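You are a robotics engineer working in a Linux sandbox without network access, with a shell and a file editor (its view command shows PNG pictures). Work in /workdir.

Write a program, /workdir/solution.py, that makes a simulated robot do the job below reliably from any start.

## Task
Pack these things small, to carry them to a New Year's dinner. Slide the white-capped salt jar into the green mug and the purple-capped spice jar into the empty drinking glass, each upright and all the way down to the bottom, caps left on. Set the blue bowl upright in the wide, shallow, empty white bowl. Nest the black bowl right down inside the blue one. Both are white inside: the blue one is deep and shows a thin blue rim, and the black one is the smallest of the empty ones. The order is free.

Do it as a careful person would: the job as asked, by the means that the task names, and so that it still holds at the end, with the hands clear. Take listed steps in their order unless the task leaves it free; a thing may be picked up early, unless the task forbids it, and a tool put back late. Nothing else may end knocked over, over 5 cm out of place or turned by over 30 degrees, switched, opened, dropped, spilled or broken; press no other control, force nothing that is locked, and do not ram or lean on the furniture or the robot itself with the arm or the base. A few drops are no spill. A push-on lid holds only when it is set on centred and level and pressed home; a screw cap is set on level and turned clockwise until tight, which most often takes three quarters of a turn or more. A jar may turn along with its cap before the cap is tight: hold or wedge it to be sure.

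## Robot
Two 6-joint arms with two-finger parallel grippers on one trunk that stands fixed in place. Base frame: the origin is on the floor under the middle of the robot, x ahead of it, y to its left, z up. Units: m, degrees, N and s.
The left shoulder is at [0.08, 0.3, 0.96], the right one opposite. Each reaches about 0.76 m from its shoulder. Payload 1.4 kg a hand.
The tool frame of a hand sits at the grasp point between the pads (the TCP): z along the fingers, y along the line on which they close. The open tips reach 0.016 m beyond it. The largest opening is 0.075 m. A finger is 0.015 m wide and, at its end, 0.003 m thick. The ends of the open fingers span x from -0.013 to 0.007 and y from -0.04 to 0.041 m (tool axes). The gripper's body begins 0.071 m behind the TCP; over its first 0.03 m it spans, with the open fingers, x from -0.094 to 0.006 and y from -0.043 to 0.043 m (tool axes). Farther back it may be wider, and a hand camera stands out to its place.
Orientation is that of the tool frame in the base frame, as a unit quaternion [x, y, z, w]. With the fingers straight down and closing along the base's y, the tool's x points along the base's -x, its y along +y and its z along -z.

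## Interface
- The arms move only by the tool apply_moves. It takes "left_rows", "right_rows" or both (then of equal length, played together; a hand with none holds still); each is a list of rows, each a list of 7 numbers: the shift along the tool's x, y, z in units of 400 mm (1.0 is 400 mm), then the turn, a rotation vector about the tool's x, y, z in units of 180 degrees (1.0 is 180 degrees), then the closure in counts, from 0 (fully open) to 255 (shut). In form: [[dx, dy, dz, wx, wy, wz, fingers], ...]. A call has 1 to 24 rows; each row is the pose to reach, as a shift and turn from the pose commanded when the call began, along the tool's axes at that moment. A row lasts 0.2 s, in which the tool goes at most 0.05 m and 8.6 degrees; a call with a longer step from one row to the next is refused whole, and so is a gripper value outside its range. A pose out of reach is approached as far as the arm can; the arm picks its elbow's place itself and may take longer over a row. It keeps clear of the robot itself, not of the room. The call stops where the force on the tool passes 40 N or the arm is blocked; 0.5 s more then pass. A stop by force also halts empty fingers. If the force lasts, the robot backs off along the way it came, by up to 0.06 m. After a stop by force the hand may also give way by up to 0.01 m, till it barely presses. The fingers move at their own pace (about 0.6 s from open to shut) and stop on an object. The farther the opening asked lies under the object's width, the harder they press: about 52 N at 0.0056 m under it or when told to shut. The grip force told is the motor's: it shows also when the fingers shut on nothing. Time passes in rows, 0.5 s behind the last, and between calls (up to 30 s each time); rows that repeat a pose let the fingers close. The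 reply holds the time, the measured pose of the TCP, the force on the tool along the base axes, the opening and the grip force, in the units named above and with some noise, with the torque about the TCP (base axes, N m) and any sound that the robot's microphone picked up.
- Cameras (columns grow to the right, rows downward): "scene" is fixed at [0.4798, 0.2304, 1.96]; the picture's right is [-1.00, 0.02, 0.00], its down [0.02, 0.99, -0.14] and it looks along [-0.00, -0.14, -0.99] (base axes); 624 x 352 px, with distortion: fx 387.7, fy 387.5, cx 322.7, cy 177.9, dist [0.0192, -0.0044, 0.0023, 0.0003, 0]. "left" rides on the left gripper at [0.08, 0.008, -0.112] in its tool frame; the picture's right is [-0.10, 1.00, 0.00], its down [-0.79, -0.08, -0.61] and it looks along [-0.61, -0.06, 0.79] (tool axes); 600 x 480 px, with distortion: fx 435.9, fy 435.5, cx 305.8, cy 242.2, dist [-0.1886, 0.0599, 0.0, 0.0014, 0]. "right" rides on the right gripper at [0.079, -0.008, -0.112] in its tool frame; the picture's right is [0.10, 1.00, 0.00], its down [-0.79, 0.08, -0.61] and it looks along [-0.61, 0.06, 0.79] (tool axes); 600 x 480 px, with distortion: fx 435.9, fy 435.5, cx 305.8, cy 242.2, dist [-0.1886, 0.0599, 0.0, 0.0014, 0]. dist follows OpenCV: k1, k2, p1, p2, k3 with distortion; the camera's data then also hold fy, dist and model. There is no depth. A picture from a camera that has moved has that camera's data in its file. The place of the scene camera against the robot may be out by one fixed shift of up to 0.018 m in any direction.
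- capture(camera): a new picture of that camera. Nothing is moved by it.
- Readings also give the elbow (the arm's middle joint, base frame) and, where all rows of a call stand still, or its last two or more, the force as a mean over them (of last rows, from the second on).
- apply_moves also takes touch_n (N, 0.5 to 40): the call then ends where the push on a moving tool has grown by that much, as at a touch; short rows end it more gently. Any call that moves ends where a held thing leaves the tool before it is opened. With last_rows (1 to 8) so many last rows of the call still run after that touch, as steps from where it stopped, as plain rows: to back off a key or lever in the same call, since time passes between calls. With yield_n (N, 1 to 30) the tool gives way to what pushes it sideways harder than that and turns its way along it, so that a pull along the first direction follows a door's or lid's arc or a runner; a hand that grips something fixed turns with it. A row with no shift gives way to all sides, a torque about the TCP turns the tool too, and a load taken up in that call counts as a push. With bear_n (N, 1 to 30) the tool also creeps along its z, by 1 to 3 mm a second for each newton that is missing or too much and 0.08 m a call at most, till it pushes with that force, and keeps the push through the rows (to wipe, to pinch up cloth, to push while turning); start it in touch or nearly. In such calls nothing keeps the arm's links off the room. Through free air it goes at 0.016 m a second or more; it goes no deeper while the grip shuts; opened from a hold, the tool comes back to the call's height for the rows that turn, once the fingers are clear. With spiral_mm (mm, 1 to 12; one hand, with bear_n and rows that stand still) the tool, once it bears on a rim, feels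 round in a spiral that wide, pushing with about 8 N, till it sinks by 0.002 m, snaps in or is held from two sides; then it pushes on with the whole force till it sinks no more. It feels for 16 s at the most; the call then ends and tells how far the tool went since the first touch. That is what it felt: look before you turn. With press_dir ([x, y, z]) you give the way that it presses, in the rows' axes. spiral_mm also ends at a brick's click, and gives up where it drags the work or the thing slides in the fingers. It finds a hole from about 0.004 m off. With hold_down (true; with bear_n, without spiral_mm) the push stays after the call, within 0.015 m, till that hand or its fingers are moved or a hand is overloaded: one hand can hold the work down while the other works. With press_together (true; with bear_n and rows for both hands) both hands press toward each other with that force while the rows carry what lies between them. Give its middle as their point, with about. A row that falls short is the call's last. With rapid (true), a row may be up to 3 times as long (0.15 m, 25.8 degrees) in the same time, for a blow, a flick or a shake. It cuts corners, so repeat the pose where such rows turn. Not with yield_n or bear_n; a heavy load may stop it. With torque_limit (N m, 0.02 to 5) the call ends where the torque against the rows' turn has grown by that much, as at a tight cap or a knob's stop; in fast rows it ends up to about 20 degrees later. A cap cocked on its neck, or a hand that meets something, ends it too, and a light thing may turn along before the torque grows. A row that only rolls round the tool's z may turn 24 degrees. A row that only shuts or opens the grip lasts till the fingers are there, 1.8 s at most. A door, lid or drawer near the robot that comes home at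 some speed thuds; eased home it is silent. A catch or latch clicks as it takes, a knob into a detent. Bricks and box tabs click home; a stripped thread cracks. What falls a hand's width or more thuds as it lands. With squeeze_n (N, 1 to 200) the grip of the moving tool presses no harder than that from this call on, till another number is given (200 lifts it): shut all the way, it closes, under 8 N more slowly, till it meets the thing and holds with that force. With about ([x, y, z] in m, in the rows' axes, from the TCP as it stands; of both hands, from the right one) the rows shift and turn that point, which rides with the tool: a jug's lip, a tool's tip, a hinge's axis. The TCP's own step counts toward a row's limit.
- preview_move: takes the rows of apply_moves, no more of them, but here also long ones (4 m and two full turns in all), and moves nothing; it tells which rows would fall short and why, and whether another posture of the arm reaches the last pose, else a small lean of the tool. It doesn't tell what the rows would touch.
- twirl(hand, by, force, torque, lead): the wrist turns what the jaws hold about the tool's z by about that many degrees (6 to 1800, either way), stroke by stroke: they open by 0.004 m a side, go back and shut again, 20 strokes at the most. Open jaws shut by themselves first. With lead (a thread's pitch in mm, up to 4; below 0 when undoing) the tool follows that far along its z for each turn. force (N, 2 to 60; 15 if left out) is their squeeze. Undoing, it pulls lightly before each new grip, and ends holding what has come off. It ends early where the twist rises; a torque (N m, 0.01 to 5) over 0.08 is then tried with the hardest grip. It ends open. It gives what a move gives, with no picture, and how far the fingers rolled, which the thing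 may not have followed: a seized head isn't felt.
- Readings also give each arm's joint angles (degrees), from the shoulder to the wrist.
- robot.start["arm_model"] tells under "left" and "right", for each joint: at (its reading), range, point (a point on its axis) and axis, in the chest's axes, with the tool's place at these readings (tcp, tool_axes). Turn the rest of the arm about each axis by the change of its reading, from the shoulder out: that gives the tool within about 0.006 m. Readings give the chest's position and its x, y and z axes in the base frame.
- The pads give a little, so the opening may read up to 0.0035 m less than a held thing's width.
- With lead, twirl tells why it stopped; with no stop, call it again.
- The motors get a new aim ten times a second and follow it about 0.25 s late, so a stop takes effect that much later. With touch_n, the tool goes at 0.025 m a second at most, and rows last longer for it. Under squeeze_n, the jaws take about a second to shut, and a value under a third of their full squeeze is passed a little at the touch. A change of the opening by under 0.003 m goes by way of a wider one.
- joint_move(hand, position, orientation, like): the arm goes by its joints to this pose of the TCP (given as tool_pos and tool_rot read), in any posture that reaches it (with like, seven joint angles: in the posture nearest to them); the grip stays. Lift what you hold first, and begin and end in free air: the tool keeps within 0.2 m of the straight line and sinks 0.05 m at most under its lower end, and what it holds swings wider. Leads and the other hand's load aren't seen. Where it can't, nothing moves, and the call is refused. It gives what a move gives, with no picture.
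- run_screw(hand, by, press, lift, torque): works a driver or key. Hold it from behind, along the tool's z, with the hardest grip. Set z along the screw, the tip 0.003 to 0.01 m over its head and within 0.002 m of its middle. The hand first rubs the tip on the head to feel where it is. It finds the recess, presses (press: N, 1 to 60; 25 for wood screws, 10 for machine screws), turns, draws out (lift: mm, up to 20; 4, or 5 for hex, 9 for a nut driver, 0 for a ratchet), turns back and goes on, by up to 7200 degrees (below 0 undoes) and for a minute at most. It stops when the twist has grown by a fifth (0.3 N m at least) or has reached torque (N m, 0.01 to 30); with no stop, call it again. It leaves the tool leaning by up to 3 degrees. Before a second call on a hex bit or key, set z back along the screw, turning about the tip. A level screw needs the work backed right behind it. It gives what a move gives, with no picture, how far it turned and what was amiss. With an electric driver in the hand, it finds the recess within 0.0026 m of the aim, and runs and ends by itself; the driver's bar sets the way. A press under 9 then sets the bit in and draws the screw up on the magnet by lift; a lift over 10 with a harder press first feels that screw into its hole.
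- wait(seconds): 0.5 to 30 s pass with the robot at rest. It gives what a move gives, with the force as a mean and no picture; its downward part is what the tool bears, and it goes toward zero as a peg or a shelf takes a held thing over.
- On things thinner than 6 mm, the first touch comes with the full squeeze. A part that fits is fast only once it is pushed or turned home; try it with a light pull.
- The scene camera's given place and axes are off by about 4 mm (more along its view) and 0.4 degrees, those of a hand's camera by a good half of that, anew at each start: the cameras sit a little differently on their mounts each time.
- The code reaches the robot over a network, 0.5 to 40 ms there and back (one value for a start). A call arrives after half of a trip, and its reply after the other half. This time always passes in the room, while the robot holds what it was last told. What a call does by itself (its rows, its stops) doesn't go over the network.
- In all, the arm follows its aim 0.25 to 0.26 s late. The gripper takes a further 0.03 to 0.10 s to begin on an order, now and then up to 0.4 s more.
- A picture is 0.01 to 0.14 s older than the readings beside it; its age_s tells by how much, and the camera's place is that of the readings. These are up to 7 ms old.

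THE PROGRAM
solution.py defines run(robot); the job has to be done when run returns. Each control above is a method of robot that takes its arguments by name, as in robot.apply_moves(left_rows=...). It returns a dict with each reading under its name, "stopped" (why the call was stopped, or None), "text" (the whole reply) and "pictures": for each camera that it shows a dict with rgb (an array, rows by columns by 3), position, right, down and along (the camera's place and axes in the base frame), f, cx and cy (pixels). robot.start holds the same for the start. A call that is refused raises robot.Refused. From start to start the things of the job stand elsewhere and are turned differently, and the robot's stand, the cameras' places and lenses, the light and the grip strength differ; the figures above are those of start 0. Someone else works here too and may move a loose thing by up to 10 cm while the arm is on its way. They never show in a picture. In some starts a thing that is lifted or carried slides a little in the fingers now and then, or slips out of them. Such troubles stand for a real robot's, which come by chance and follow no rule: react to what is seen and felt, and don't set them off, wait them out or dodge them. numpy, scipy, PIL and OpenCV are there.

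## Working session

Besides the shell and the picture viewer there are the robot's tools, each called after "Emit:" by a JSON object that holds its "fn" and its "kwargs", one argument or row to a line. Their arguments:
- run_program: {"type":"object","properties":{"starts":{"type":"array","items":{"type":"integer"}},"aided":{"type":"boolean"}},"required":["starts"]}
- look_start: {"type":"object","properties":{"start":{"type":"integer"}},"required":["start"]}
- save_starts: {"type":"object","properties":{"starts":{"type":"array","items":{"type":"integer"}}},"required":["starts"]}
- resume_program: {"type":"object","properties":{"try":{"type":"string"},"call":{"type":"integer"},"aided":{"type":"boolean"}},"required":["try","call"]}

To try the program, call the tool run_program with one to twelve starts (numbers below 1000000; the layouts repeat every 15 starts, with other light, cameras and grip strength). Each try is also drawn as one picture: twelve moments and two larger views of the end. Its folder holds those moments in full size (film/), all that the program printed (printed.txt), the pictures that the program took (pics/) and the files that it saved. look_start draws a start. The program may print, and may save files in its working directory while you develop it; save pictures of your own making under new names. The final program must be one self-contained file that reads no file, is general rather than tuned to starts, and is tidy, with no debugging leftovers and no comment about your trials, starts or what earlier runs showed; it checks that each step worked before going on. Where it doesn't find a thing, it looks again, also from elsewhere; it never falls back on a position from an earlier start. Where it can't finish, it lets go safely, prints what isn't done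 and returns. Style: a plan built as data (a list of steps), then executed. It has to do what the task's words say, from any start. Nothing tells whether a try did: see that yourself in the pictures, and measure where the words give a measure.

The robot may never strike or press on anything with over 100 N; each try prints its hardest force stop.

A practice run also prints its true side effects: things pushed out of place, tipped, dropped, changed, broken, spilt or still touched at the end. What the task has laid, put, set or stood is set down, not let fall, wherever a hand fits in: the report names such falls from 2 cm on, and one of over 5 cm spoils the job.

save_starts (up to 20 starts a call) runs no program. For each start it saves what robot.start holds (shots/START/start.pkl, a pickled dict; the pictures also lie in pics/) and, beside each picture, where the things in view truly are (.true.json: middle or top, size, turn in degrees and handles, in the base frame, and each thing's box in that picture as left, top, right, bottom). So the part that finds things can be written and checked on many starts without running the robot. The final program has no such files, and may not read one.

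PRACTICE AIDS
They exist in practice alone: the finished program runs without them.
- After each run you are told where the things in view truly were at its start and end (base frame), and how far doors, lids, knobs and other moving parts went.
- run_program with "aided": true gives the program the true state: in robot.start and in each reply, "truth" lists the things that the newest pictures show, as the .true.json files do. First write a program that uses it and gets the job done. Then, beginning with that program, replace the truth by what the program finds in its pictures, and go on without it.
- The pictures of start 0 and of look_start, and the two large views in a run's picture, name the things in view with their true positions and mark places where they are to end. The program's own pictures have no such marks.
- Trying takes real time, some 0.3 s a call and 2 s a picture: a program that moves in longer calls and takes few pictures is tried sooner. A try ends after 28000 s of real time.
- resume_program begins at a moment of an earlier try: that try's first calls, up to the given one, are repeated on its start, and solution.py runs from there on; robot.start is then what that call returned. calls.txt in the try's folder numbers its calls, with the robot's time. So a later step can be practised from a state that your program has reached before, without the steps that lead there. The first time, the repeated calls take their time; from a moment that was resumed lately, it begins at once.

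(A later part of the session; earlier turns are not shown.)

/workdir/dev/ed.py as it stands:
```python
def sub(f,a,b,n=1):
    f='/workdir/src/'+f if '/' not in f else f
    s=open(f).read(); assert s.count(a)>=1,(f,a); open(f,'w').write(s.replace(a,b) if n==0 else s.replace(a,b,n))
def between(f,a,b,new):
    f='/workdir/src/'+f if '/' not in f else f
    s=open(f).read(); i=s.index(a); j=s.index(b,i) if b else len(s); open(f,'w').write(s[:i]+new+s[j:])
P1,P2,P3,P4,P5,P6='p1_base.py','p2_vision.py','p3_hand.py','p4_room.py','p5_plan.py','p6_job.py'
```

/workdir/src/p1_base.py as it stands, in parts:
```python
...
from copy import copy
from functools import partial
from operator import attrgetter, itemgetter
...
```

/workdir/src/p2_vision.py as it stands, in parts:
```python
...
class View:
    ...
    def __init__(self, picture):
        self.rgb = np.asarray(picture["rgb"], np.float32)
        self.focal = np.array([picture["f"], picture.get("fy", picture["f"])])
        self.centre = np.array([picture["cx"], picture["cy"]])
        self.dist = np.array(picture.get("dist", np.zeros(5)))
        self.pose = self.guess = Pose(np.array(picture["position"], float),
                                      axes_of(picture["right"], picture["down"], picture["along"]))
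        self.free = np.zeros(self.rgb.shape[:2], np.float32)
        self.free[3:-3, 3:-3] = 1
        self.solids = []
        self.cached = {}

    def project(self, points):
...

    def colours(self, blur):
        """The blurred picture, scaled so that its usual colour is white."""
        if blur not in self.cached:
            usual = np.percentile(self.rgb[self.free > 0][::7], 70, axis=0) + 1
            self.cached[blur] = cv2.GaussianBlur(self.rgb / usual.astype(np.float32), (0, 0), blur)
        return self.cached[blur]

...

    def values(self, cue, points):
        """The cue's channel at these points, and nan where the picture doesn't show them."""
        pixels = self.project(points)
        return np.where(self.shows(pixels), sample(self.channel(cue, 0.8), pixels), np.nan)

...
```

Emit:
{"fn": "run_program", "kwargs": {
  "starts": [30,31,32,33,34,35,36,37,38,39,40,41],
  "aided": true
}}

```text
start 30: the program ran to its end; ended at 510 s after 293 calls; force stops 0; side effects: none; picture: runs/019_start30/film.png
truly, at the start (base frame, m): coarse salt jar middle [0.665, -0.14, 0.954], turned -90.0 degrees; mug middle [0.7, 0.095, 0.961], turned -161.0 degrees; garlic powder jar middle [0.665, 0.231, 0.957], turned -162.0 degrees; tumbler middle [0.645, 0.337, 0.96], turned -78.0 degrees; noodle bowl middle [0.505, -0.168, 0.956], turned -72.0 degrees; pasta bowl middle [0.489, 0.086, 0.936], turned -180.0 degrees; cereal bowl middle [0.487, 0.357, 0.948], turned -95.0 degrees; oven mode dial middle [0.367, -0.58, 0.812], turned to 0.0 degrees (shut 0.0, open 270.0); top drawer middle [0.628, -0.199, 0.784], slid to 0.0 (shut 0.0, open 0.475); garlic powder cap middle [0.665, 0.231, 0.995], turned -162.0 degrees; pan cupboard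 door middle [0.429, 0.291, 0.513], turned to 0.0 degrees (shut 0.0, open 108.0); coarse salt cap middle [0.665, -0.14, 0.989], turned -90.0 degrees; second drawer middle [0.628, -0.199, 0.639], slid to 0.0 (shut 0.0, open 0.475); black pepper jar middle [0.725, -0.215, 0.957], turned -70.0 degrees; rear left burner knob middle [0.719, -0.443, 0.925], turned to 0.0 degrees (shut 0.0, open 150.0); black pepper cap middle [0.725, -0.215, 0.995], turned -70.0 degrees
truly, at the end (base frame, m): coarse salt jar middle [0.723, 0.099, 0.961], turned -97.0 degrees; mug middle [0.705, 0.098, 0.961], turned -165.0 degrees; garlic powder jar middle [0.647, 0.337, 0.969], turned -144.0 degrees; tumbler middle [0.645, 0.337, 0.96], turned -78.0 degrees; noodle bowl middle [0.488, 0.088, 0.963], turned -44.0 degrees; pasta bowl middle [0.489, 0.086, 0.936], turned -180.0 degrees; cereal bowl middle [0.486, 0.087, 0.973], turned -136.0 degrees; oven mode dial middle [0.367, -0.58, 0.812], turned to 0.0 degrees (shut 0.0, open 270.0); teaspoon middle [0.545, -0.591, 0.921], turned -90.0 degrees; rice glass middle [0.54, -0.7, 0.96], turned -90.0 degrees
truly, parts that move: oven mode dial turns from 0 (shut) to 270 (open) degrees: 0 at the start, 0 to 0 on the way, 0 at the end; top drawer slides from 0 (shut) to 475 (open) mm: 0 at the start, 0 to 0 on the way, 0 at the end; pan cupboard door turns from 0 (shut) to 108 (open) degrees: 0 at the start, 0 to 0 on the way, 0 at the end; second drawer slides from 0 (shut) to 475 (open) mm: 0 at the start, 0 to 0 on the way, 0 at the end; rear left burner knob turns from 0 (shut) to 150 (open) degrees: 0 at the start, 0 to 0 on the way, 0 at the end; pepper mill crank turns from 0 (shut) to 360 (open) degrees: 0 at the start, 0 to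 0 on the way, 0 at the end; kitchen scale tare button slides from 0 (shut) to 2 (open) mm: -0 at the start, -0 to -0 on the way, -0 at the end; front left burner knob turns from 0 (shut) to 150 (open) degrees: 0 at the start, 0 to 0 on the way, 0 at the end

start 31: the program did not end by itself; ended at 133 s after 82 calls; force stops 0; side effects: garlic jar/cap is still touched; tumbler is still touched; picture: runs/019_start31/film.png
truly, at the start (base frame, m): mug middle [0.733, 0.039, 0.961], turned 47.0 degrees; garlic powder jar middle [0.703, 0.242, 0.957], turned 118.0 degrees; tumbler middle [0.659, 0.507, 0.96], turned -89.0 degrees; noodle bowl middle [0.495, -0.076, 0.956], turned -84.0 degrees; pasta bowl middle [0.507, 0.168, 0.936], turned 85.0 degrees; cereal bowl middle [0.5, 0.472, 0.948], turned -140.0 degrees; top drawer middle [0.628, -0.149, 0.784], slid to 0.0 (shut 0.0, open 0.475); pan cupboard door middle [0.429, 0.341, 0.513], turned to 0.0 degrees (shut 0.0, open 108.0); garlic powder cap middle [0.703, 0.242, 0.995], turned 118.0 degrees; coarse salt cap middle [0.665, -0.09, 0.989], turned -90.0 degrees; second drawer middle [0.628, -0.149, 0.639], slid to 0.0 (shut 0.0, open 0.475)
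truly, at the end (base frame, m): mug middle [0.733, 0.039, 0.961], turned 47.0 degrees; garlic powder jar middle [0.658, 0.506, 0.971], turned -144.0 degrees; tumbler middle [0.659, 0.507, 0.96], turned -89.0 degrees; noodle bowl middle [0.495, -0.076, 0.956], turned -84.0 degrees; pasta bowl middle [0.507, 0.168, 0.936], turned 85.0 degrees; cereal bowl middle [0.5, 0.472, 0.948], turned -140.0 degrees; garlic powder cap middle [0.658, 0.506, 1.009], turned -144.0 degrees; pot holder middle [0.803, 0.483, 0.917], its own corners [[0.702, 0.575, 0.917], [0.71, 0.388, 0.917], [0.897, 0.394, 0.917], [0.89, 0.581, 0.917]], 100% lying open; mouldy onion middle [0.982, 0.508, 0.949], turned -62.0 degrees; teaspoon middle [0.545, -0.541, 0.921], turned -90.0 degrees; rice glass middle [0.54, -0.65, 0.96], turned -90.0 degrees
truly, parts that move: top drawer slides from 0 (shut) to 475 (open) mm: 0 at the start, 0 to 0 on the way, 0 at the end; pan cupboard door turns from 0 (shut) to 108 (open) degrees: 0 at the start, 0 to 0 on the way, 0 at the end; second drawer slides from 0 (shut) to 475 (open) mm: 0 at the start, 0 to 0 on the way, 0 at the end; oven mode dial turns from 0 (shut) to 270 (open) degrees: 0 at the start, 0 to 0 on the way, 0 at the end; rear left burner knob turns from 0 (shut) to 150 (open) degrees: 0 at the start, 0 to 0 on the way, 0 at the end; pepper mill crank turns from 0 (shut) to 360 (open) degrees: 0 at the start, 0 to 0 on the way, 0 at the end; front left burner knob turns from 0 (shut) to 150 (open) degrees: 0 at the start, 0 to 0 on the way, 0 at the end; kitchen scale tare button slides from 0 (shut) to 2 (open) mm: -0 at the start, -0 to -0 on the way, -0 at the end

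start 32: the program did not end by itself; ended at 101 s after 62 calls; force stops 0; side effects: none; picture: runs/019_start32/film.png
truly, at the start (base frame, m): coarse salt jar middle [0.665, -0.29, 0.954], turned -90.0 degrees; mug middle [0.714, -0.156, 0.961], turned -159.0 degrees; garlic powder jar middle [0.704, 0.131, 0.957], turned -4.0 degrees; tumbler middle [0.635, 0.268, 0.96], turned -2.0 degrees; noodle bowl middle [0.52, -0.37, 0.956], turned 89.0 degrees; pasta bowl middle [0.497, -0.101, 0.936], turned -84.0 degrees; cereal bowl middle [0.469, 0.215, 0.948], turned 168.0 degrees; top drawer middle [0.628, -0.349, 0.784], slid to 0.0 (shut 0.0, open 0.475); coarse salt cap middle [0.665, -0.29, 0.989], turned -90.0 degrees; second drawer middle [0.628, -0.349, 0.639], slid to 0.0 (shut 0.0, open 0.475); pan cupboard door middle [0.429, 0.141, 0.513], turned to 0.0 degrees (shut 0.0, open 108.0); black pepper jar middle [0.725, -0.365, 0.957], turned -70.0 degrees; black pepper cap middle [0.725, -0.365, 0.995], turned -70.0 degrees; garlic powder cap middle [0.704, 0.131, 0.995], turned -4.0 degrees
truly, at the end (base frame, m): coarse salt jar middle [0.665, -0.29, 0.954], turned -90.0 degrees; mug middle [0.714, -0.156, 0.961], turned -159.0 degrees; garlic powder jar middle [0.704, 0.131, 0.957], turned -4.0 degrees; tumbler middle [0.635, 0.268, 0.96], turned -2.0 degrees; noodle bowl middle [0.52, -0.37, 0.956], turned 89.0 degrees; pasta bowl middle [0.497, -0.101, 0.936], turned -84.0 degrees; cereal bowl middle [0.469, 0.215, 0.948], turned 168.0 degrees; garlic powder cap middle [0.704, 0.131, 0.995], turned -4.0 degrees; pot holder middle [0.803, 0.283, 0.917], its own corners [[0.702, 0.375, 0.917], [0.71, 0.188, 0.917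], [0.897, 0.194, 0.917], [0.89, 0.381, 0.917]], 100% lying open; stock jug middle [0.93, -0.1, 0.986], turned 110.0 degrees; mouldy onion middle [0.982, 0.308, 0.949], turned -62.0 degrees; kitchen scale tare button middle [1.068, -0.001, 0.933], slid to -0.0 (shut 0.0, open 0.002); coarse salt cap middle [0.665, -0.29, 0.989], turned -90.0 degrees
truly, parts that move: top drawer slides from 0 (shut) to 475 (open) mm: 0 at the start, 0 to 0 on the way, 0 at the end; second drawer slides from 0 (shut) to 475 (open) mm: 0 at the start, 0 to 0 on the way, 0 at the end; pan cupboard door turns from 0 (shut) to 108 (open) degrees: 0 at the start, 0 to 0 on the way, 0 at the end; rear left burner knob turns from 0 (shut) to 150 (open) degrees: 0 at the start, 0 to 0 on the way, 0 at the end; pepper mill crank turns from 0 (shut) to 360 (open) degrees: 0 at the start, 0 to 0 on the way, 0 at the end; kitchen scale tare button slides from 0 (shut) to 2 (open) mm: -0 at the start, -0 to -0 on the way, -0 at the end

start 33: the program ran to its end; ended at 565 s after 348 calls; force stops 0; side effects: none; picture: runs/019_start33/film.png
truly, at the start (base frame, m): coarse salt jar middle [0.665, -0.19, 0.954], turned -90.0 degrees; mug middle [0.73, -0.005, 0.961], turned -76.0 degrees; garlic powder jar middle [0.679, 0.193, 0.957], turned -59.0 degrees; tumbler middle [0.641, 0.331, 0.96], turned -35.0 degrees; noodle bowl middle [0.473, -0.288, 0.956], turned 177.0 degrees; pasta bowl middle [0.506, 0.062, 0.936], turned 99.0 degrees; cereal bowl middle [0.493, 0.305, 0.948], turned -178.0 degrees; top drawer middle [0.628, -0.249, 0.784], slid to 0.0 (shut 0.0, open 0.475); teaspoon middle [0.545, -0.641, 0.921], turned -90.0 degrees; pan cupboard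 door middle [0.429, 0.241, 0.513], turned to 0.0 degrees (shut 0.0, open 108.0); garlic powder cap middle [0.679, 0.193, 0.995], turned -59.0 degrees; coarse salt cap middle [0.665, -0.19, 0.989], turned -90.0 degrees; second drawer middle [0.628, -0.249, 0.639], slid to 0.0 (shut 0.0, open 0.475); rear left burner knob middle [0.719, -0.493, 0.925], turned to 0.0 degrees (shut 0.0, open 150.0); black pepper jar middle [0.725, -0.265, 0.957], turned -70.0 degrees
truly, at the end (base frame, m): coarse salt jar middle [0.735, 0.011, 0.961], turned -73.0 degrees; mug middle [0.734, -0.006, 0.961], turned -73.0 degrees; garlic powder jar middle [0.642, 0.333, 0.969], turned -15.0 degrees; tumbler middle [0.641, 0.331, 0.96], turned -35.0 degrees; noodle bowl middle [0.511, 0.059, 0.963], turned -143.0 degrees; pasta bowl middle [0.506, 0.062, 0.936], turned 99.0 degrees; cereal bowl middle [0.512, 0.06, 0.971], turned 157.0 degrees; oven mode dial middle [0.367, -0.63, 0.812], turned to 0.0 degrees (shut 0.0, open 270.0)
truly, parts that move: top drawer slides from 0 (shut) to 475 (open) mm: 0 at the start, 0 to 0 on the way, 0 at the end; pan cupboard door turns from 0 (shut) to 108 (open) degrees: 0 at the start, 0 to 0 on the way, 0 at the end; second drawer slides from 0 (shut) to 475 (open) mm: 0 at the start, 0 to 0 on the way, 0 at the end; rear left burner knob turns from 0 (shut) to 150 (open) degrees: 0 at the start, 0 to 0 on the way, 0 at the end; oven mode dial turns from 0 (shut) to 270 (open) degrees: 0 at the start, 0 to 0 on the way, 0 at the end; pepper mill crank turns from 0 (shut) to 360 (open) degrees: 0 at the start, 0 to 0 on the way, 0 at the end; kitchen scale tare button slides from 0 (shut) to 2 (open) mm: -0 at the start, -0 to -0 on the way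, -0 at the end; front left burner knob turns from 0 (shut) to 150 (open) degrees: 0 at the start, 0 to 0 on the way, 0 at the end
left arm: the spice jar has slipped out
the left hand is held back on its way down

start 34: the program did not end by itself; ended at 97 s after 58 calls; force stops 0; side effects: none; picture: runs/019_start34/film.png
truly, at the start (base frame, m): coarse salt jar middle [0.665, -0.19, 0.954], turned -90.0 degrees; mug middle [0.74, -0.025, 0.961], turned 20.0 degrees; garlic powder jar middle [0.696, 0.172, 0.957], turned -131.0 degrees; tumbler middle [0.653, 0.272, 0.96], turned -8.0 degrees; noodle bowl middle [0.503, -0.21, 0.956], turned 89.0 degrees; pasta bowl middle [0.504, 0.05, 0.936], turned -85.0 degrees; cereal bowl middle [0.494, 0.395, 0.948], turned 61.0 degrees; top drawer middle [0.628, -0.249, 0.784], slid to 0.0 (shut 0.0, open 0.475); oven mode dial middle [0.367, -0.63, 0.812], turned to 0.0 degrees (shut 0.0, open 270.0); coarse salt cap middle [0.665, -0.19, 0.989], turned -90.0 degrees; pan cupboard door middle [0.429, 0.241, 0.513], turned to 0.0 degrees (shut 0.0, open 108.0); second drawer middle [0.628, -0.249, 0.639], slid to 0.0 (shut 0.0, open 0.475); black pepper jar middle [0.725, -0.265, 0.957], turned -70.0 degrees; garlic powder cap middle [0.696, 0.172, 0.995], turned -131.0 degrees; black pepper cap middle [0.725, -0.265, 0.995], turned -70.0 degrees; teaspoon middle [0.545, -0.641, 0.921], turned -90.0 degrees
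truly, at the end (base frame, m): coarse salt jar middle [0.665, -0.19, 0.954], turned -90.0 degrees; mug middle [0.74, -0.025, 0.961], turned 20.0 degrees; garlic powder jar middle [0.696, 0.172, 0.957], turned -131.0 degrees; tumbler middle [0.653, 0.272, 0.96], turned -8.0 degrees; noodle bowl middle [0.503, -0.21, 0.956], turned 89.0 degrees; pasta bowl middle [0.504, 0.05, 0.936], turned -85.0 degrees; cereal bowl middle [0.494, 0.395, 0.948], turned 61.0 degrees; garlic powder cap middle [0.696, 0.172, 0.995], turned -131.0 degrees; pot holder middle [0.803, 0.383, 0.917], its own corners [[0.702, 0.475, 0.917], [0.71, 0.288, 0.917], [0.897, 0.294, 0.917], [0.89, 0.481, 0.917]], 100% lying open; stock jug middle [0.93, 0.0, 0.986], turned 110.0 degrees; coarse salt cap middle [0.665, -0.19, 0.989], turned -90.0 degrees; mouldy onion middle [0.982, 0.408, 0.949], turned -62.0 degrees; kitchen scale tare button middle [1.068, 0.099, 0.933], slid to -0.0 (shut 0.0, open 0.002); oven mode dial middle [0.367, -0.63, 0.812], turned to 0.0 degrees (shut 0.0, open 270.0); pea bowl middle [0.895, -0.185, 0.948], turned -90.0 degrees; black pepper cap middle [0.725, -0.265, 0.995], turned -70.0 degrees
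truly, parts that move: top drawer slides from 0 (shut) to 475 (open) mm: 0 at the start, 0 to 0 on the way, 0 at the end; oven mode dial turns from 0 (shut) to 270 (open) degrees: 0 at the start, 0 to 0 on the way, 0 at the end; pan cupboard door turns from 0 (shut) to 108 (open) degrees: 0 at the start, 0 to 0 on the way, 0 at the end; second drawer slides from 0 (shut) to 475 (open) mm: 0 at the start, 0 to 0 on the way, 0 at the end; rear left burner knob turns from 0 (shut) to 150 (open) degrees: 0 at the start, 0 to 0 on the way, 0 at the end; pepper mill crank turns from 0 (shut) to 360 (open) degrees: 0 at the start, 0 to 0 on the way, 0 at the end; kitchen scale tare button slides from 0 (shut) to 2 (open) mm: -0 at the start, -0 to -0 on the way, -0 at the end

start 35: the program ran to its end; ended at 448 s after 295 calls; force stops 0; side effects: none; picture: runs/019_start35/film.png
truly, at the start (base frame, m): coarse salt jar middle [0.665, -0.09, 0.954], turned -90.0 degrees; mug middle [0.745, 0.132, 0.961], turned 98.0 degrees; tumbler middle [0.643, 0.428, 0.96], turned 0.0 degrees; noodle bowl middle [0.496, -0.132, 0.956], turned 122.0 degrees; pasta bowl middle [0.53, 0.16, 0.936], turned -90.0 degrees; cereal bowl middle [0.493, 0.378, 0.948], turned -6.0 degrees; oven mode dial middle [0.367, -0.53, 0.812], turned to 0.0 degrees (shut 0.0, open 270.0); teaspoon middle [0.545, -0.541, 0.921], turned -90.0 degrees; top drawer middle [0.628, -0.149, 0.784], slid to 0.0 (shut 0.0, open 0.475); pan cupboard door middle [0.429, 0.341, 0.513], turned to 0.0 degrees (shut 0.0, open 108.0); garlic powder cap middle [0.706, 0.238, 0.995], turned -74.0 degrees; rice glass middle [0.54, -0.65, 0.96], turned -90.0 degrees; rear left burner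 knob middle [0.719, -0.393, 0.925], turned to 0.0 degrees (shut 0.0, open 150.0); coarse salt cap middle [0.665, -0.09, 0.989], turned -90.0 degrees; second drawer middle [0.628, -0.149, 0.639], slid to 0.0 (shut 0.0, open 0.475); black pepper jar middle [0.725, -0.165, 0.957], turned -70.0 degrees
truly, at the end (base frame, m): coarse salt jar middle [0.748, 0.118, 0.961], turned -109.0 degrees; mug middle [0.743, 0.132, 0.961], turned 99.0 degrees; garlic powder jar middle [0.64, 0.435, 0.969], turned -63.0 degrees; tumbler middle [0.643, 0.428, 0.96], turned 0.0 degrees; noodle bowl middle [0.53, 0.163, 0.963], turned 153.0 degrees; pasta bowl middle [0.53, 0.16, 0.936], turned -90.0 degrees; cereal bowl middle [0.532, 0.159, 0.973], turned -21.0 degrees; oven mode dial middle [0.367, -0.53, 0.812], turned to 0.0 degrees (shut 0.0, open 270.0); teaspoon middle [0.545, -0.541, 0.921], turned -90.0 degrees; rice glass middle [0.54, -0.65, 0.96], turned -90.0 degrees; garlic powder cap middle [0.64, 0.435, 1.007], turned -63.0 degrees
truly, parts that move: oven mode dial turns from 0 (shut) to 270 (open) degrees: 0 at the start, 0 to 0 on the way, 0 at the end; top drawer slides from 0 (shut) to 475 (open) mm: 0 at the start, 0 to 0 on the way, 0 at the end; pan cupboard door turns from 0 (shut) to 108 (open) degrees: 0 at the start, 0 to 0 on the way, 0 at the end; rear left burner knob turns from 0 (shut) to 150 (open) degrees: 0 at the start, 0 to 0 on the way, 0 at the end; second drawer slides from 0 (shut) to 475 (open) mm: 0 at the start, 0 to 0 on the way, 0 at the end; pepper mill crank turns from 0 (shut) to 360 (open) degrees: 0 at the start, 0 to 0 on the way, 0 at the end; kitchen scale tare button slides from 0 (shut) to 2 (open) mm: -0 at the start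, -0 to -0 on the way, -0 at the end; front left burner knob turns from 0 (shut) to 150 (open) degrees: 0 at the start, 0 to 0 on the way, 0 at the end

start 36: the program ran to its end; ended at 429 s after 256 calls; force stops 0; side effects: none; picture: runs/019_start36/film.png
truly, at the start (base frame, m): coarse salt jar middle [0.665, -0.09, 0.954], turned -90.0 degrees; mug middle [0.724, 0.025, 0.961], turned 7.0 degrees; garlic powder jar middle [0.708, 0.246, 0.957], turned -89.0 degrees; tumbler middle [0.635, 0.395, 0.96], turned -104.0 degrees; noodle bowl middle [0.505, -0.159, 0.956], turned 80.0 degrees; pasta bowl middle [0.491, 0.187, 0.936], turned 92.0 degrees; cereal bowl middle [0.469, 0.425, 0.948], turned 70.0 degrees; teaspoon middle [0.545, -0.541, 0.921], turned -90.0 degrees; top drawer middle [0.628, -0.149, 0.784], slid to 0.0 (shut 0.0, open 0.475); pan cupboard door middle [0.429, 0.341, 0.513], turned to 0.0 degrees (shut 0.0, open 108.0); garlic powder cap middle [0.708, 0.246, 0.995], turned -89.0 degrees; rice glass middle [0.54, -0.65, 0.96], turned -90.0 degrees; rear left burner knob middle [0.719, -0.393, 0.925], turned to 0.0 degrees (shut 0.0, open 150.0); coarse salt cap middle [0.665, -0.09, 0.989], turned -90.0 degrees; second drawer middle [0.628, -0.149, 0.639], slid to 0.0 (shut 0.0, open 0.475); black pepper jar middle [0.725, -0.165, 0.957], turned -70.0 degrees
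truly, at the end (base frame, m): mug middle [0.724, 0.025, 0.961], turned 8.0 degrees; garlic powder jar middle [0.634, 0.393, 0.969], turned -29.0 degrees; tumbler middle [0.635, 0.395, 0.96], turned -104.0 degrees; noodle bowl middle [0.498, 0.194, 0.963], turned 94.0 degrees; pasta bowl middle [0.491, 0.187, 0.936], turned 92.0 degrees; cereal bowl middle [0.499, 0.193, 0.973], turned 27.0 degrees; oven mode dial middle [0.367, -0.53, 0.812], turned to 0.0 degrees (shut 0.0, open 270.0); teaspoon middle [0.545, -0.541, 0.921], turned -90.0 degrees; rice glass middle [0.54, -0.65, 0.96], turned -90.0 degrees
truly, parts that move: top drawer slides from 0 (shut) to 475 (open) mm: 0 at the start, 0 to 0 on the way, 0 at the end; pan cupboard door turns from 0 (shut) to 108 (open) degrees: 0 at the start, 0 to 0 on the way, 0 at the end; rear left burner knob turns from 0 (shut) to 150 (open) degrees: 0 at the start, 0 to 0 on the way, 0 at the end; second drawer slides from 0 (shut) to 475 (open) mm: 0 at the start, 0 to 0 on the way, 0 at the end; oven mode dial turns from 0 (shut) to 270 (open) degrees: 0 at the start, 0 to 0 on the way, 0 at the end; pepper mill crank turns from 0 (shut) to 360 (open) degrees: 0 at the start, 0 to 0 on the way, 0 at the end; kitchen scale tare button slides from 0 (shut) to 2 (open) mm: -0 at the start, -0 to -0 on the way, -0 at the end; front left burner knob turns from 0 (shut) to 150 (open) degrees: 0 at the start, 0 to 0 on the way, 0 at the end

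start 37: the program ran to its end; ended at 418 s after 249 calls; force stops 0; side effects: none; picture: runs/019_start37/film.png
truly, at the start (base frame, m): coarse salt jar middle [0.615, -0.09, 0.954], turned -90.0 degrees; mug middle [0.687, 0.036, 0.961], turned 136.0 degrees; garlic powder jar middle [0.657, 0.209, 0.957], turned -126.0 degrees; tumbler middle [0.6, 0.41, 0.96], turned -90.0 degrees; noodle bowl middle [0.458, -0.129, 0.956], turned -173.0 degrees; pasta bowl middle [0.48, 0.16, 0.936], turned -90.0 degrees; cereal bowl middle [0.452, 0.466, 0.948], turned 174.0 degrees; oven mode dial middle [0.317, -0.53, 0.812], turned to 0.0 degrees (shut 0.0, open 270.0); teaspoon middle [0.495, -0.541, 0.921], turned -90.0 degrees; top drawer middle [0.578, -0.149, 0.784], slid to 0.0 (shut 0.0, open 0.475); rear left burner knob middle [0.669, -0.393, 0.925], turned to 0.0 degrees (shut 0.0, open 150.0); pan cupboard door middle [0.379, 0.341, 0.513], turned to 0.0 degrees (shut 0.0, open 108.0); front left burner knob middle [0.669, -0.493, 0.925], turned to 0.0 degrees (shut 0.0, open 150.0); garlic powder cap middle [0.657, 0.209, 0.995], turned -126.0 degrees; second drawer middle [0.578, -0.149, 0.639], slid to 0.0 (shut 0.0, open 0.475); black pepper jar middle [0.675, -0.165, 0.957], turned -70.0 degrees
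truly, at the end (base frame, m): mug middle [0.687, 0.036, 0.961], turned 135.0 degrees; tumbler middle [0.6, 0.41, 0.96], turned -90.0 degrees; noodle bowl middle [0.482, 0.159, 0.963], turned -143.0 degrees; pasta bowl middle [0.48, 0.16, 0.936], turned -90.0 degrees; cereal bowl middle [0.484, 0.159, 0.973], turned 128.0 degrees; oven mode dial middle [0.317, -0.53, 0.812], turned to 0.0 degrees (shut 0.0, open 270.0); teaspoon middle [0.495, -0.541, 0.921], turned -90.0 degrees; rice glass middle [0.49, -0.65, 0.96], turned -90.0 degrees; garlic powder cap middle [0.602, 0.409, 1.007], turned -56.0 degrees
truly, parts that move: oven mode dial turns from 0 (shut) to 270 (open) degrees: 0 at the start, 0 to 0 on the way, 0 at the end; top drawer slides from 0 (shut) to 475 (open) mm: 0 at the start, 0 to 0 on the way, 0 at the end; rear left burner knob turns from 0 (shut) to 150 (open) degrees: 0 at the start, 0 to 0 on the way, 0 at the end; pan cupboard door turns from 0 (shut) to 108 (open) degrees: 0 at the start, 0 to 0 on the way, 0 at the end; front left burner knob turns from 0 (shut) to 150 (open) degrees: 0 at the start, 0 to 0 on the way, 0 at the end; second drawer slides from 0 (shut) to 475 (open) mm: 0 at the start, 0 to 0 on the way, 0 at the end; pepper mill crank turns from 0 (shut) to 360 (open) degrees: 0 at the start, 0 to 0 on the way, 0 at the end; kitchen scale tare button slides from 0 (shut) to 2 (open) mm: -0 at the start, -0 to -0 on the way, -0 at the end

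start 38: the program ran to its end; ended at 503 s after 303 calls; force stops 0; side effects: none; picture: runs/019_start38/film.png
truly, at the start (base frame, m): coarse salt jar middle [0.665, -0.19, 0.954], turned -90.0 degrees; mug middle [0.747, 0.005, 0.961], turned -85.0 degrees; garlic powder jar middle [0.694, 0.152, 0.957], turned 136.0 degrees; tumbler middle [0.653, 0.353, 0.96], turned -9.0 degrees; noodle bowl middle [0.472, -0.196, 0.956], turned -2.0 degrees; pasta bowl middle [0.519, 0.042, 0.936], turned 93.0 degrees; cereal bowl middle [0.496, 0.359, 0.948], turned 96.0 degrees; top drawer middle [0.628, -0.249, 0.784], slid to 0.0 (shut 0.0, open 0.475); oven mode dial middle [0.367, -0.63, 0.812], turned to 0.0 degrees (shut 0.0, open 270.0); coarse salt cap middle [0.665, -0.19, 0.989], turned -90.0 degrees; pan cupboard door middle [0.429, 0.241, 0.513], turned to 0.0 degrees (shut 0.0, open 108.0); second drawer middle [0.628, -0.249, 0.639], slid to 0.0 (shut 0.0, open 0.475); black pepper jar middle [0.725, -0.265, 0.957], turned -70.0 degrees; garlic powder cap middle [0.694, 0.152, 0.995], turned 136.0 degrees; black pepper cap middle [0.725, -0.265, 0.995], turned -70.0 degrees; teaspoon middle [0.545, -0.641, 0.921], turned -90.0 degrees
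truly, at the end (base frame, m): coarse salt jar middle [0.752, 0.018, 0.961], turned -107.0 degrees; mug middle [0.748, 0.003, 0.961], turned -87.0 degrees; garlic powder jar middle [0.652, 0.36, 0.969], turned -156.0 degrees; tumbler middle [0.653, 0.353, 0.96], turned -9.0 degrees; noodle bowl middle [0.518, 0.043, 0.963], turned 19.0 degrees; pasta bowl middle [0.519, 0.042, 0.936], turned 93.0 degrees; cereal bowl middle [0.519, 0.042, 0.973], turned 55.0 degrees; oven mode dial middle [0.367, -0.63, 0.812], turned to 0.0 degrees (shut 0.0, open 270.0)
truly, parts that move: top drawer slides from 0 (shut) to 475 (open) mm: 0 at the start, 0 to 0 on the way, 0 at the end; oven mode dial turns from 0 (shut) to 270 (open) degrees: 0 at the start, 0 to 0 on the way, 0 at the end; pan cupboard door turns from 0 (shut) to 108 (open) degrees: 0 at the start, 0 to 0 on the way, 0 at the end; second drawer slides from 0 (shut) to 475 (open) mm: 0 at the start, 0 to 0 on the way, 0 at the end; pepper mill crank turns from 0 (shut) to 360 (open) degrees: 0 at the start, 0 to 0 on the way, 0 at the end; rear left burner knob turns from 0 (shut) to 150 (open) degrees: 0 at the start, 0 to 0 on the way, 0 at the end; kitchen scale tare button slides from 0 (shut) to 2 (open) mm: -0 at the start, -0 to -0 on the way, -0 at the end; front left burner knob turns from 0 (shut) to 150 (open) degrees: 0 at the start, 0 to 0 on the way, 0 at the end

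start 39: the program ran to its end; ended at 442 s after 253 calls; force stops 0; side effects: none; picture: runs/019_start39/film.png
truly, at the start (base frame, m): coarse salt jar middle [0.665, -0.29, 0.954], turned -90.0 degrees; mug middle [0.731, -0.075, 0.961], turned 101.0 degrees; garlic powder jar middle [0.682, 0.127, 0.957], turned -19.0 degrees; tumbler middle [0.65, 0.284, 0.96], turned -8.0 degrees; noodle bowl middle [0.52, -0.319, 0.956], turned -179.0 degrees; pasta bowl middle [0.53, -0.04, 0.936], turned -90.0 degrees; cereal bowl middle [0.464, 0.219, 0.948], turned 10.0 degrees; top drawer middle [0.628, -0.349, 0.784], slid to 0.0 (shut 0.0, open 0.475); coarse salt cap middle [0.665, -0.29, 0.989], turned -90.0 degrees; second drawer middle [0.628, -0.349, 0.639], slid to 0.0 (shut 0.0, open 0.475); pan cupboard door middle [0.429, 0.141, 0.513], turned to 0.0 degrees (shut 0.0, open 108.0); black pepper jar middle [0.725, -0.365, 0.957], turned -70.0 degrees; garlic powder cap middle [0.682, 0.127, 0.995], turned -19.0 degrees; black pepper cap middle [0.725, -0.365, 0.995], turned -70.0 degrees
truly, at the end (base frame, m): coarse salt jar middle [0.743, -0.092, 0.961], turned -49.0 degrees; mug middle [0.733, -0.075, 0.961], turned 104.0 degrees; garlic powder jar middle [0.652, 0.286, 0.969], turned -44.0 degrees; tumbler middle [0.65, 0.284, 0.96], turned -9.0 degrees; noodle bowl middle [0.529, -0.042, 0.963], turned -147.0 degrees; pasta bowl middle [0.53, -0.04, 0.936], turned -90.0 degrees; cereal bowl middle [0.531, -0.043, 0.972], turned -46.0 degrees
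truly, parts that move: top drawer slides from 0 (shut) to 475 (open) mm: 0 at the start, 0 to 0 on the way, 0 at the end; second drawer slides from 0 (shut) to 475 (open) mm: 0 at the start, 0 to 0 on the way, 0 at the end; pan cupboard door turns from 0 (shut) to 108 (open) degrees: 0 at the start, 0 to 0 on the way, 0 at the end; pepper mill crank turns from 0 (shut) to 360 (open) degrees: 0 at the start, 0 to 0 on the way, 0 at the end; rear left burner knob turns from 0 (shut) to 150 (open) degrees: 0 at the start, 0 to 0 on the way, 0 at the end; kitchen scale tare button slides from 0 (shut) to 2 (open) mm: -0 at the start, -0 to -0 on the way, -0 at the end; oven mode dial turns from 0 (shut) to 270 (open) degrees: 0 at the start, 0 to 0 on the way, 0 at the end

start 40: the program ran to its end; ended at 487 s after 277 calls; force stops 0; side effects: none; picture: runs/019_start40/film.png
truly, at the start (base frame, m): coarse salt jar middle [0.665, -0.29, 0.954], turned -90.0 degrees; mug middle [0.733, -0.082, 0.961], turned -140.0 degrees; garlic powder jar middle [0.682, 0.142, 0.957], turned 171.0 degrees; tumbler middle [0.631, 0.275, 0.96], turned -4.0 degrees; noodle bowl middle [0.501, -0.382, 0.956], turned -83.0 degrees; pasta bowl middle [0.502, -0.07, 0.936], turned -82.0 degrees; cereal bowl middle [0.48, 0.21, 0.948], turned 109.0 degrees; top drawer middle [0.628, -0.349, 0.784], slid to 0.0 (shut 0.0, open 0.475); coarse salt cap middle [0.665, -0.29, 0.989], turned -90.0 degrees; second drawer middle [0.628, -0.349, 0.639], slid to 0.0 (shut 0.0, open 0.475); garlic powder cap middle [0.682, 0.142, 0.995], turned 171.0 degrees; pan cupboard door middle [0.429, 0.141, 0.513], turned to 0.0 degrees (shut 0.0, open 108.0); black pepper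 jar middle [0.725, -0.365, 0.957], turned -70.0 degrees; black pepper cap middle [0.725, -0.365, 0.995], turned -70.0 degrees; oven mode dial middle [0.367, -0.73, 0.812], turned to 0.0 degrees (shut 0.0, open 270.0)
truly, at the end (base frame, m): coarse salt jar middle [0.748, -0.067, 0.961], turned -63.0 degrees; mug middle [0.736, -0.084, 0.961], turned -139.0 degrees; garlic powder jar middle [0.635, 0.276, 0.969], turned 129.0 degrees; tumbler middle [0.631, 0.276, 0.96], turned -4.0 degrees; noodle bowl middle [0.504, -0.07, 0.963], turned -44.0 degrees; pasta bowl middle [0.502, -0.07, 0.936], turned -82.0 degrees; cereal bowl middle [0.505, -0.071, 0.971], turned 56.0 degrees
truly, parts that move: top drawer slides from 0 (shut) to 475 (open) mm: 0 at the start, 0 to 0 on the way, 0 at the end; second drawer slides from 0 (shut) to 475 (open) mm: 0 at the start, 0 to 0 on the way, 0 at the end; pan cupboard door turns from 0 (shut) to 108 (open) degrees: 0 at the start, 0 to 0 on the way, 0 at the end; oven mode dial turns from 0 (shut) to 270 (open) degrees: 0 at the start, 0 to 0 on the way, 0 at the end; rear left burner knob turns from 0 (shut) to 150 (open) degrees: 0 at the start, 0 to 0 on the way, 0 at the end; pepper mill crank turns from 0 (shut) to 360 (open) degrees: 0 at the start, 0 to 0 on the way, 0 at the end; kitchen scale tare button slides from 0 (shut) to 2 (open) mm: -0 at the start, -0 to -0 on the way, -0 at the end; front left burner knob turns from 0 (shut) to 150 (open) degrees: 0 at the start, 0 to 0 on the way, 0 at the end
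the salt jar isn't at its place

start 41: the program ran to its end; ended at 464 s after 289 calls; force stops 0; side effects: none; picture: runs/019_start41/film.png
truly, at the start (base frame, m): coarse salt jar middle [0.665, -0.09, 0.954], turned -90.0 degrees; mug middle [0.749, 0.073, 0.961], turned -11.0 degrees; garlic powder jar middle [0.708, 0.196, 0.957], turned 11.0 degrees; tumbler middle [0.642, 0.41, 0.96], turned -70.0 degrees; noodle bowl middle [0.523, -0.084, 0.956], turned -95.0 degrees; pasta bowl middle [0.488, 0.196, 0.936], turned 87.0 degrees; cereal bowl middle [0.479, 0.479, 0.948], turned -67.0 degrees; oven mode dial middle [0.367, -0.53, 0.812], turned to 0.0 degrees (shut 0.0, open 270.0); teaspoon middle [0.545, -0.541, 0.921], turned -90.0 degrees; top drawer middle [0.628, -0.149, 0.784], slid to 0.0 (shut 0.0, open 0.475); pan cupboard door middle [0.429, 0.341, 0.513], turned to 0.0 degrees (shut 0.0, open 108.0); rear left burner knob middle [0.719, -0.393, 0.925], turned to 0.0 degrees (shut 0.0, open 150.0); rice glass middle [0.54, -0.65, 0.96], turned -90.0 degrees; coarse salt cap middle [0.665, -0.09, 0.989], turned -90.0 degrees; second drawer middle [0.628, -0.149, 0.639], slid to 0.0 (shut 0.0, open 0.475); black pepper jar middle [0.725, -0.165, 0.957], turned -70.0 degrees
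truly, at the end (base frame, m): coarse salt jar middle [0.735, 0.07, 0.961], turned -56.0 degrees; mug middle [0.749, 0.071, 0.961], turned -9.0 degrees; garlic powder jar middle [0.644, 0.41, 0.969], turned 84.0 degrees; tumbler middle [0.642, 0.41, 0.96], turned -70.0 degrees; noodle bowl middle [0.487, 0.194, 0.963], turned -69.0 degrees; pasta bowl middle [0.488, 0.196, 0.936], turned 87.0 degrees; cereal bowl middle [0.488, 0.195, 0.972], turned -88.0 degrees; oven mode dial middle [0.367, -0.53, 0.812], turned to 0.0 degrees (shut 0.0, open 270.0); teaspoon middle [0.545, -0.541, 0.921], turned -90.0 degrees; rice glass middle [0.54, -0.65, 0.96], turned -90.0 degrees
truly, parts that move: oven mode dial turns from 0 (shut) to 270 (open) degrees: 0 at the start, 0 to 0 on the way, 0 at the end; top drawer slides from 0 (shut) to 475 (open) mm: 0 at the start, 0 to 0 on the way, 0 at the end; pan cupboard door turns from 0 (shut) to 108 (open) degrees: 0 at the start, 0 to 0 on the way, 0 at the end; rear left burner knob turns from 0 (shut) to 150 (open) degrees: 0 at the start, 0 to 0 on the way, 0 at the end; second drawer slides from 0 (shut) to 475 (open) mm: 0 at the start, 0 to 0 on the way, 0 at the end; pepper mill crank turns from 0 (shut) to 360 (open) degrees: 0 at the start, 0 to 0 on the way, 0 at the end; kitchen scale tare button slides from 0 (shut) to 2 (open) mm: -0 at the start, -0 to -0 on the way, -0 at the end
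the black bowl isn't at its place
the left hand is held back on its way down
```

```bash
cd /workdir; for s in 31 32 34; do echo "--- $s"; ls -la --time-style=full-iso runs/019_start$s | grep -v look | head -12; cat runs/019_start$s/printed.txt | tail -5; tail -4 runs/019_start$s/debug.txt | cut -c1-200; tail -2 runs/019_start$s/calls.txt | cut -c1-200; done; free -m; df -h /workdir /tmp | cat; du -sh runs; ps aux --sort=-rss | head -5 | cut -c1-160
```

```text
--- 31
total 1884
drwxr-xr-x  4 agent agent    4096 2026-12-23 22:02:19.060034115 +0000 .
drwxr-xr-x 57 agent agent    4096 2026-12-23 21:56:19.412049480 +0000 ..
-rw-r--r--  1 agent agent    1696 1970-01-01 00:00:00.000000000 +0000 calls.txt
-rw-r--r--  1 agent agent    9510 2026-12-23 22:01:44.364035597 +0000 debug.txt
drwxr-xr-x  2 agent agent    4096 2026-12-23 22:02:18.868034123 +0000 film
-rw-r--r--  1 agent agent 1329951 1970-01-01 00:00:00.000000000 +0000 film.png
drwxr-xr-x  2 agent agent    4096 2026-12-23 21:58:02.056371578 +0000 pics
-rw-r--r--  1 agent agent       0 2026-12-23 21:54:22.282234546 +0000 printed.txt
-rw-r--r--  1 agent agent   99572 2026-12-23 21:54:21.663087473 +0000 solution.py
  #80 l n5 t122 d[17.18 -2.67  7.12] p[ 652.5  500.7 1036.7] F[-2.3, -0.8, -0.5] w37.4 g49.9   
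       miss [-1.3 -0.9  2.9] [ 0.1 -0.2  0. ] sag [ 0.1 -0.3  1.5 -2.1  0.4 -0.1]
  #81 l n5 t130 d[19.1  -3.33  8.53] p[ 655.9  503.1 1016.9] F[-12.5, -1.8, -3.4] w37.4 g50.1   
       miss [-1. -2.  2.] [ 0.1  0.1 -0.1] sag [ 0.1 -0.3  1.5 -2.   0.4 -0.1]
81 130.0 s apply_moves
82 132.6 s apply_moves
--- 32
total 1568
drwxr-xr-x  4 agent agent    4096 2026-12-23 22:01:44.552035589 +0000 .
drwxr-xr-x 57 agent agent    4096 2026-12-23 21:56:19.412049480 +0000 ..
-rw-r--r--  1 agent agent    1273 1970-01-01 00:00:00.000000000 +0000 calls.txt
-rw-r--r--  1 agent agent    6413 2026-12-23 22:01:21.268036584 +0000 debug.txt
drwxr-xr-x  2 agent agent    4096 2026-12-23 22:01:43.996035613 +0000 film
-rw-r--r--  1 agent agent 1340267 1970-01-01 00:00:00.000000000 +0000 film.png
drwxr-xr-x  2 agent agent    4096 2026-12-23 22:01:24.800036433 +0000 pics
-rw-r--r--  1 agent agent       0 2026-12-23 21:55:18.099402760 +0000 printed.txt
-rw-r--r--  1 agent agent   99572 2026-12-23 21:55:17.433745202 +0000 solution.py
  #59 l n4 t99 d[ 8.2  -0.14  0.7 ] p[ 698.8  129.4 1029.5] F[7.0, -2.1, 2.3] w75.0 g0.0   
       miss [-0.8  0.5  8.1] [-0.2 -0.3 -0. ] sag [-0.  -0.3  0.6 -0.5  0.2 -0.4]
  #60 l n4 t100 d[12.87 -1.07  2.36] p[ 697.4  128.9 1017.2] F[5.5, -1.8, 3.3] w75.0 g0.0   
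       miss [-0.6  0.6  2.5] [ 0.  -0.3 -0.1] sag [-0.  -0.7  0.9 -0.8  0.2 -0.4]
61 100.5 s capture
62 100.9 s capture
--- 34
total 1624
drwxr-xr-x  4 agent agent    4096 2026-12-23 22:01:34.160036033 +0000 .
drwxr-xr-x 57 agent agent    4096 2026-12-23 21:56:19.412049480 +0000 ..
-rw-r--r--  1 agent agent    1190 1970-01-01 00:00:00.000000000 +0000 calls.txt
-rw-r--r--  1 agent agent    6100 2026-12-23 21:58:06.436044907 +0000 debug.txt
drwxr-xr-x  2 agent agent    4096 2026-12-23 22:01:34.052036038 +0000 film
-rw-r--r--  1 agent agent 1388678 1970-01-01 00:00:00.000000000 +0000 film.png
drwxr-xr-x  2 agent agent    4096 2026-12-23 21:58:00.147929445 +0000 pics
-rw-r--r--  1 agent agent       0 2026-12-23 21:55:14.084148635 +0000 printed.txt
-rw-r--r--  1 agent agent   99572 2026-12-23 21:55:13.547174299 +0000 solution.py
LOOK   hand [ 1.1 -0.4 -0.8] spice[ 1.8 -5.7 -0.6] glass[ 3.  -5.9 -0.7]
       whi92/92 blu81/98 bla55/63 sal26/26 mug34/46 pep26/26 || spi146/147 mug142/173 gla22/31
  #57 l n2 t95 d[0. 0. 0.] p[ 687.6  173.7 1054.7] F[-5.8, 1.0, -1.3] w74.9 g0.1   
  #58 l n5 t97 d[17.2   0.79 10.96] p[ 692.8  173.1 1039.1] F[-5.4, 0.4, -2.0] w74.9 g0.0   
57 95.0 s apply_moves
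58 96.6 s apply_moves
               total        used        free      shared  buff/cache   available
Mem:            3984         296        3762          13          98        3687
Swap:              0           0           0
Filesystem      Size  Used Avail Use% Mounted on
/dev/vda        252G  4.1G   78G   5% /
/dev/vda        252G  4.1G   78G   5% /
2.2G	runs
USER       PID %CPU %MEM    VSZ   RSS TTY      STAT START   TIME COMMAND
root         1  0.3  0.3  66304 14204 ?        S<Ll 15:23   1:36 /process_api --firecracker-init --addr 0.0.0.0:2024 --max-ws-buffer-size 32768 --block-local-co
agent    22176  0.0  0.1   7112  4240 ?        R    22:23   0:00 ps aux --sort=-rss
agent    22178  0.0  0.0   7696  3384 ?        S    22:23   0:00 cut -c1-160
```

```bash
cd /workdir && (dmesg 2>/dev/null | grep -iE "oom|killed" | tail -6 | cut -c1-220); for s in 30 33 35 36 37 38 39 40 41; do echo $s $(stat -c '%y' runs/019_start$s/solution.py | cut -c12-19) $(stat -c '%y' runs/019_start$s/debug.txt | cut -c12-19) $(tail -1 runs/019_start$s/debug.txt); done; cat dev/replay.py | head -50
```

```text
30 21:55:15 22:12:39 cpu 84.54935055199999
33 21:56:18 22:14:41 cpu 93.400091209
35 21:54:21 22:10:19 cpu 111.273691339
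36 21:56:19 22:10:58 cpu 65.25123383900001
37 21:54:22 22:09:14 cpu 70.57898489
38 21:56:16 22:13:20 cpu 93.887594276
39 21:55:17 22:10:40 cpu 75.427014801
40 21:56:19 22:12:20 cpu 91.27824848399999
41 21:54:22 22:10:17 cpu 89.722087475
"""Loads a try's log with its pictures put back in."""
import pickle,glob,cv2,os
def load(run):
    D=pickle.load(open(f'/workdir/runs/{run}/log.pkl','rb')); F={c:sorted(glob.glob(f'/workdir/runs/{run}/pics/*_{c}.png'))[1:] for c in('scene','left','right')}
    for n,kw,d in D['log']:
        for c,p in (d.get('pictures') or {}).items(): p['file']=F[c].pop(0) if F[c] else None
    return D
def pic(D,call):
    (c,p),=D['log'][call-1][2]['pictures'].items(); p=dict(p); p['rgb']=cv2.imread(p['file'])[...,::-1]; return c,p
if __name__=='__main__':
    import sys; D=load(sys.argv[1]); print(' '.join(pic(D,int(c))[1]['file'] for c in sys.argv[2:]))
class End(BaseException): pass
class Replay:
    class Refused(Exception): pass
    def __init__(s,run,upto=10**9): s.D=load(run); s.start=s.D['start']; s.i=0; s.upto=min(upto,len(s.D['log']))
    def next(s,name):
        if s.i>=s.upto: raise End()
        n,kw,d=s.D['log'][s.i]; s.i+=1
        if n!=name: print('replay differs at',s.i,n,name); raise End()
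        if n=='capture': c,p=pic(s.D,s.i); d={**d,'pictures':{c:p}}
        return d
    def apply_moves(s,**k): return s.next('apply_moves')
    def capture(s,**k): return s.next('capture')
    def wait(s,**k): return s.next('wait')
def rerun(run,upto=10**9,src=None):
    """Runs a try's own program on its log; returns its globals and the Room."""
    os.makedirs('/tmp/rp',exist_ok=True); os.chdir('/tmp/rp'); G={}
    exec(compile(open(src or f'/workdir/runs/{run}/solution.py').read(),'sol','exec'),G); rooms=[]; init=G['Room'].__init__
    def grab(self,*a): rooms.append(self); init(self,*a)
    G['Room'].__init__=grab
    try: G['run'](Replay(run,upto))
    except End: pass
    return G,rooms[0]
```

```bash
cd /workdir && python3 - <<'EOF'
exec(open('dev/ed.py').read())
sub(P2,'self.rgb = np.asarray(picture["rgb"], np.float32)','self.rgb = np.asarray(picture["rgb"])')
sub(P2,'''        self.solids = []
        self.cached = {}
''','''        self.solids = []
''')
between(P2,'    def colours(self, blur):','    def values(self','''    @cached_property
    def usual_colour(self):
        return np.percentile(self.rgb[self.free > 0][::7], 70, axis=0) + 1

    @lru_cache(maxsize=12)
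    def channel(self, cue, blur):
        """The cue's colour mix, blurred, with the picture's usual colour taken for white."""
        mixed = cv2.transform(np.float32(self.rgb), np.array([cue.mix]) / self.usual_colour)
        return cv2.GaussianBlur(mixed, (0, 0), blur)

''')
sub(P1,'from functools import partial','from functools import cached_property, lru_cache, partial')
EOF
grep -n "colours(\|\.cached" src/*.py dev/hooks.py; python3 dev/t_mem.py 019_start36 300
```

```text
imports 88
loaded 95
  peak 101 now 101 after shoot call 7
  peak 129 now 106 after ring_places call 7
  peak 136 now 114 after ring_places call 7
  peak 142 now 121 after ring_places call 7
  peak 181 now 128 after route call 7
  peak 208 now 157 after calibrate call 50
  peak 230 now 153 after search call 73
end 164 230 49.414785502
```

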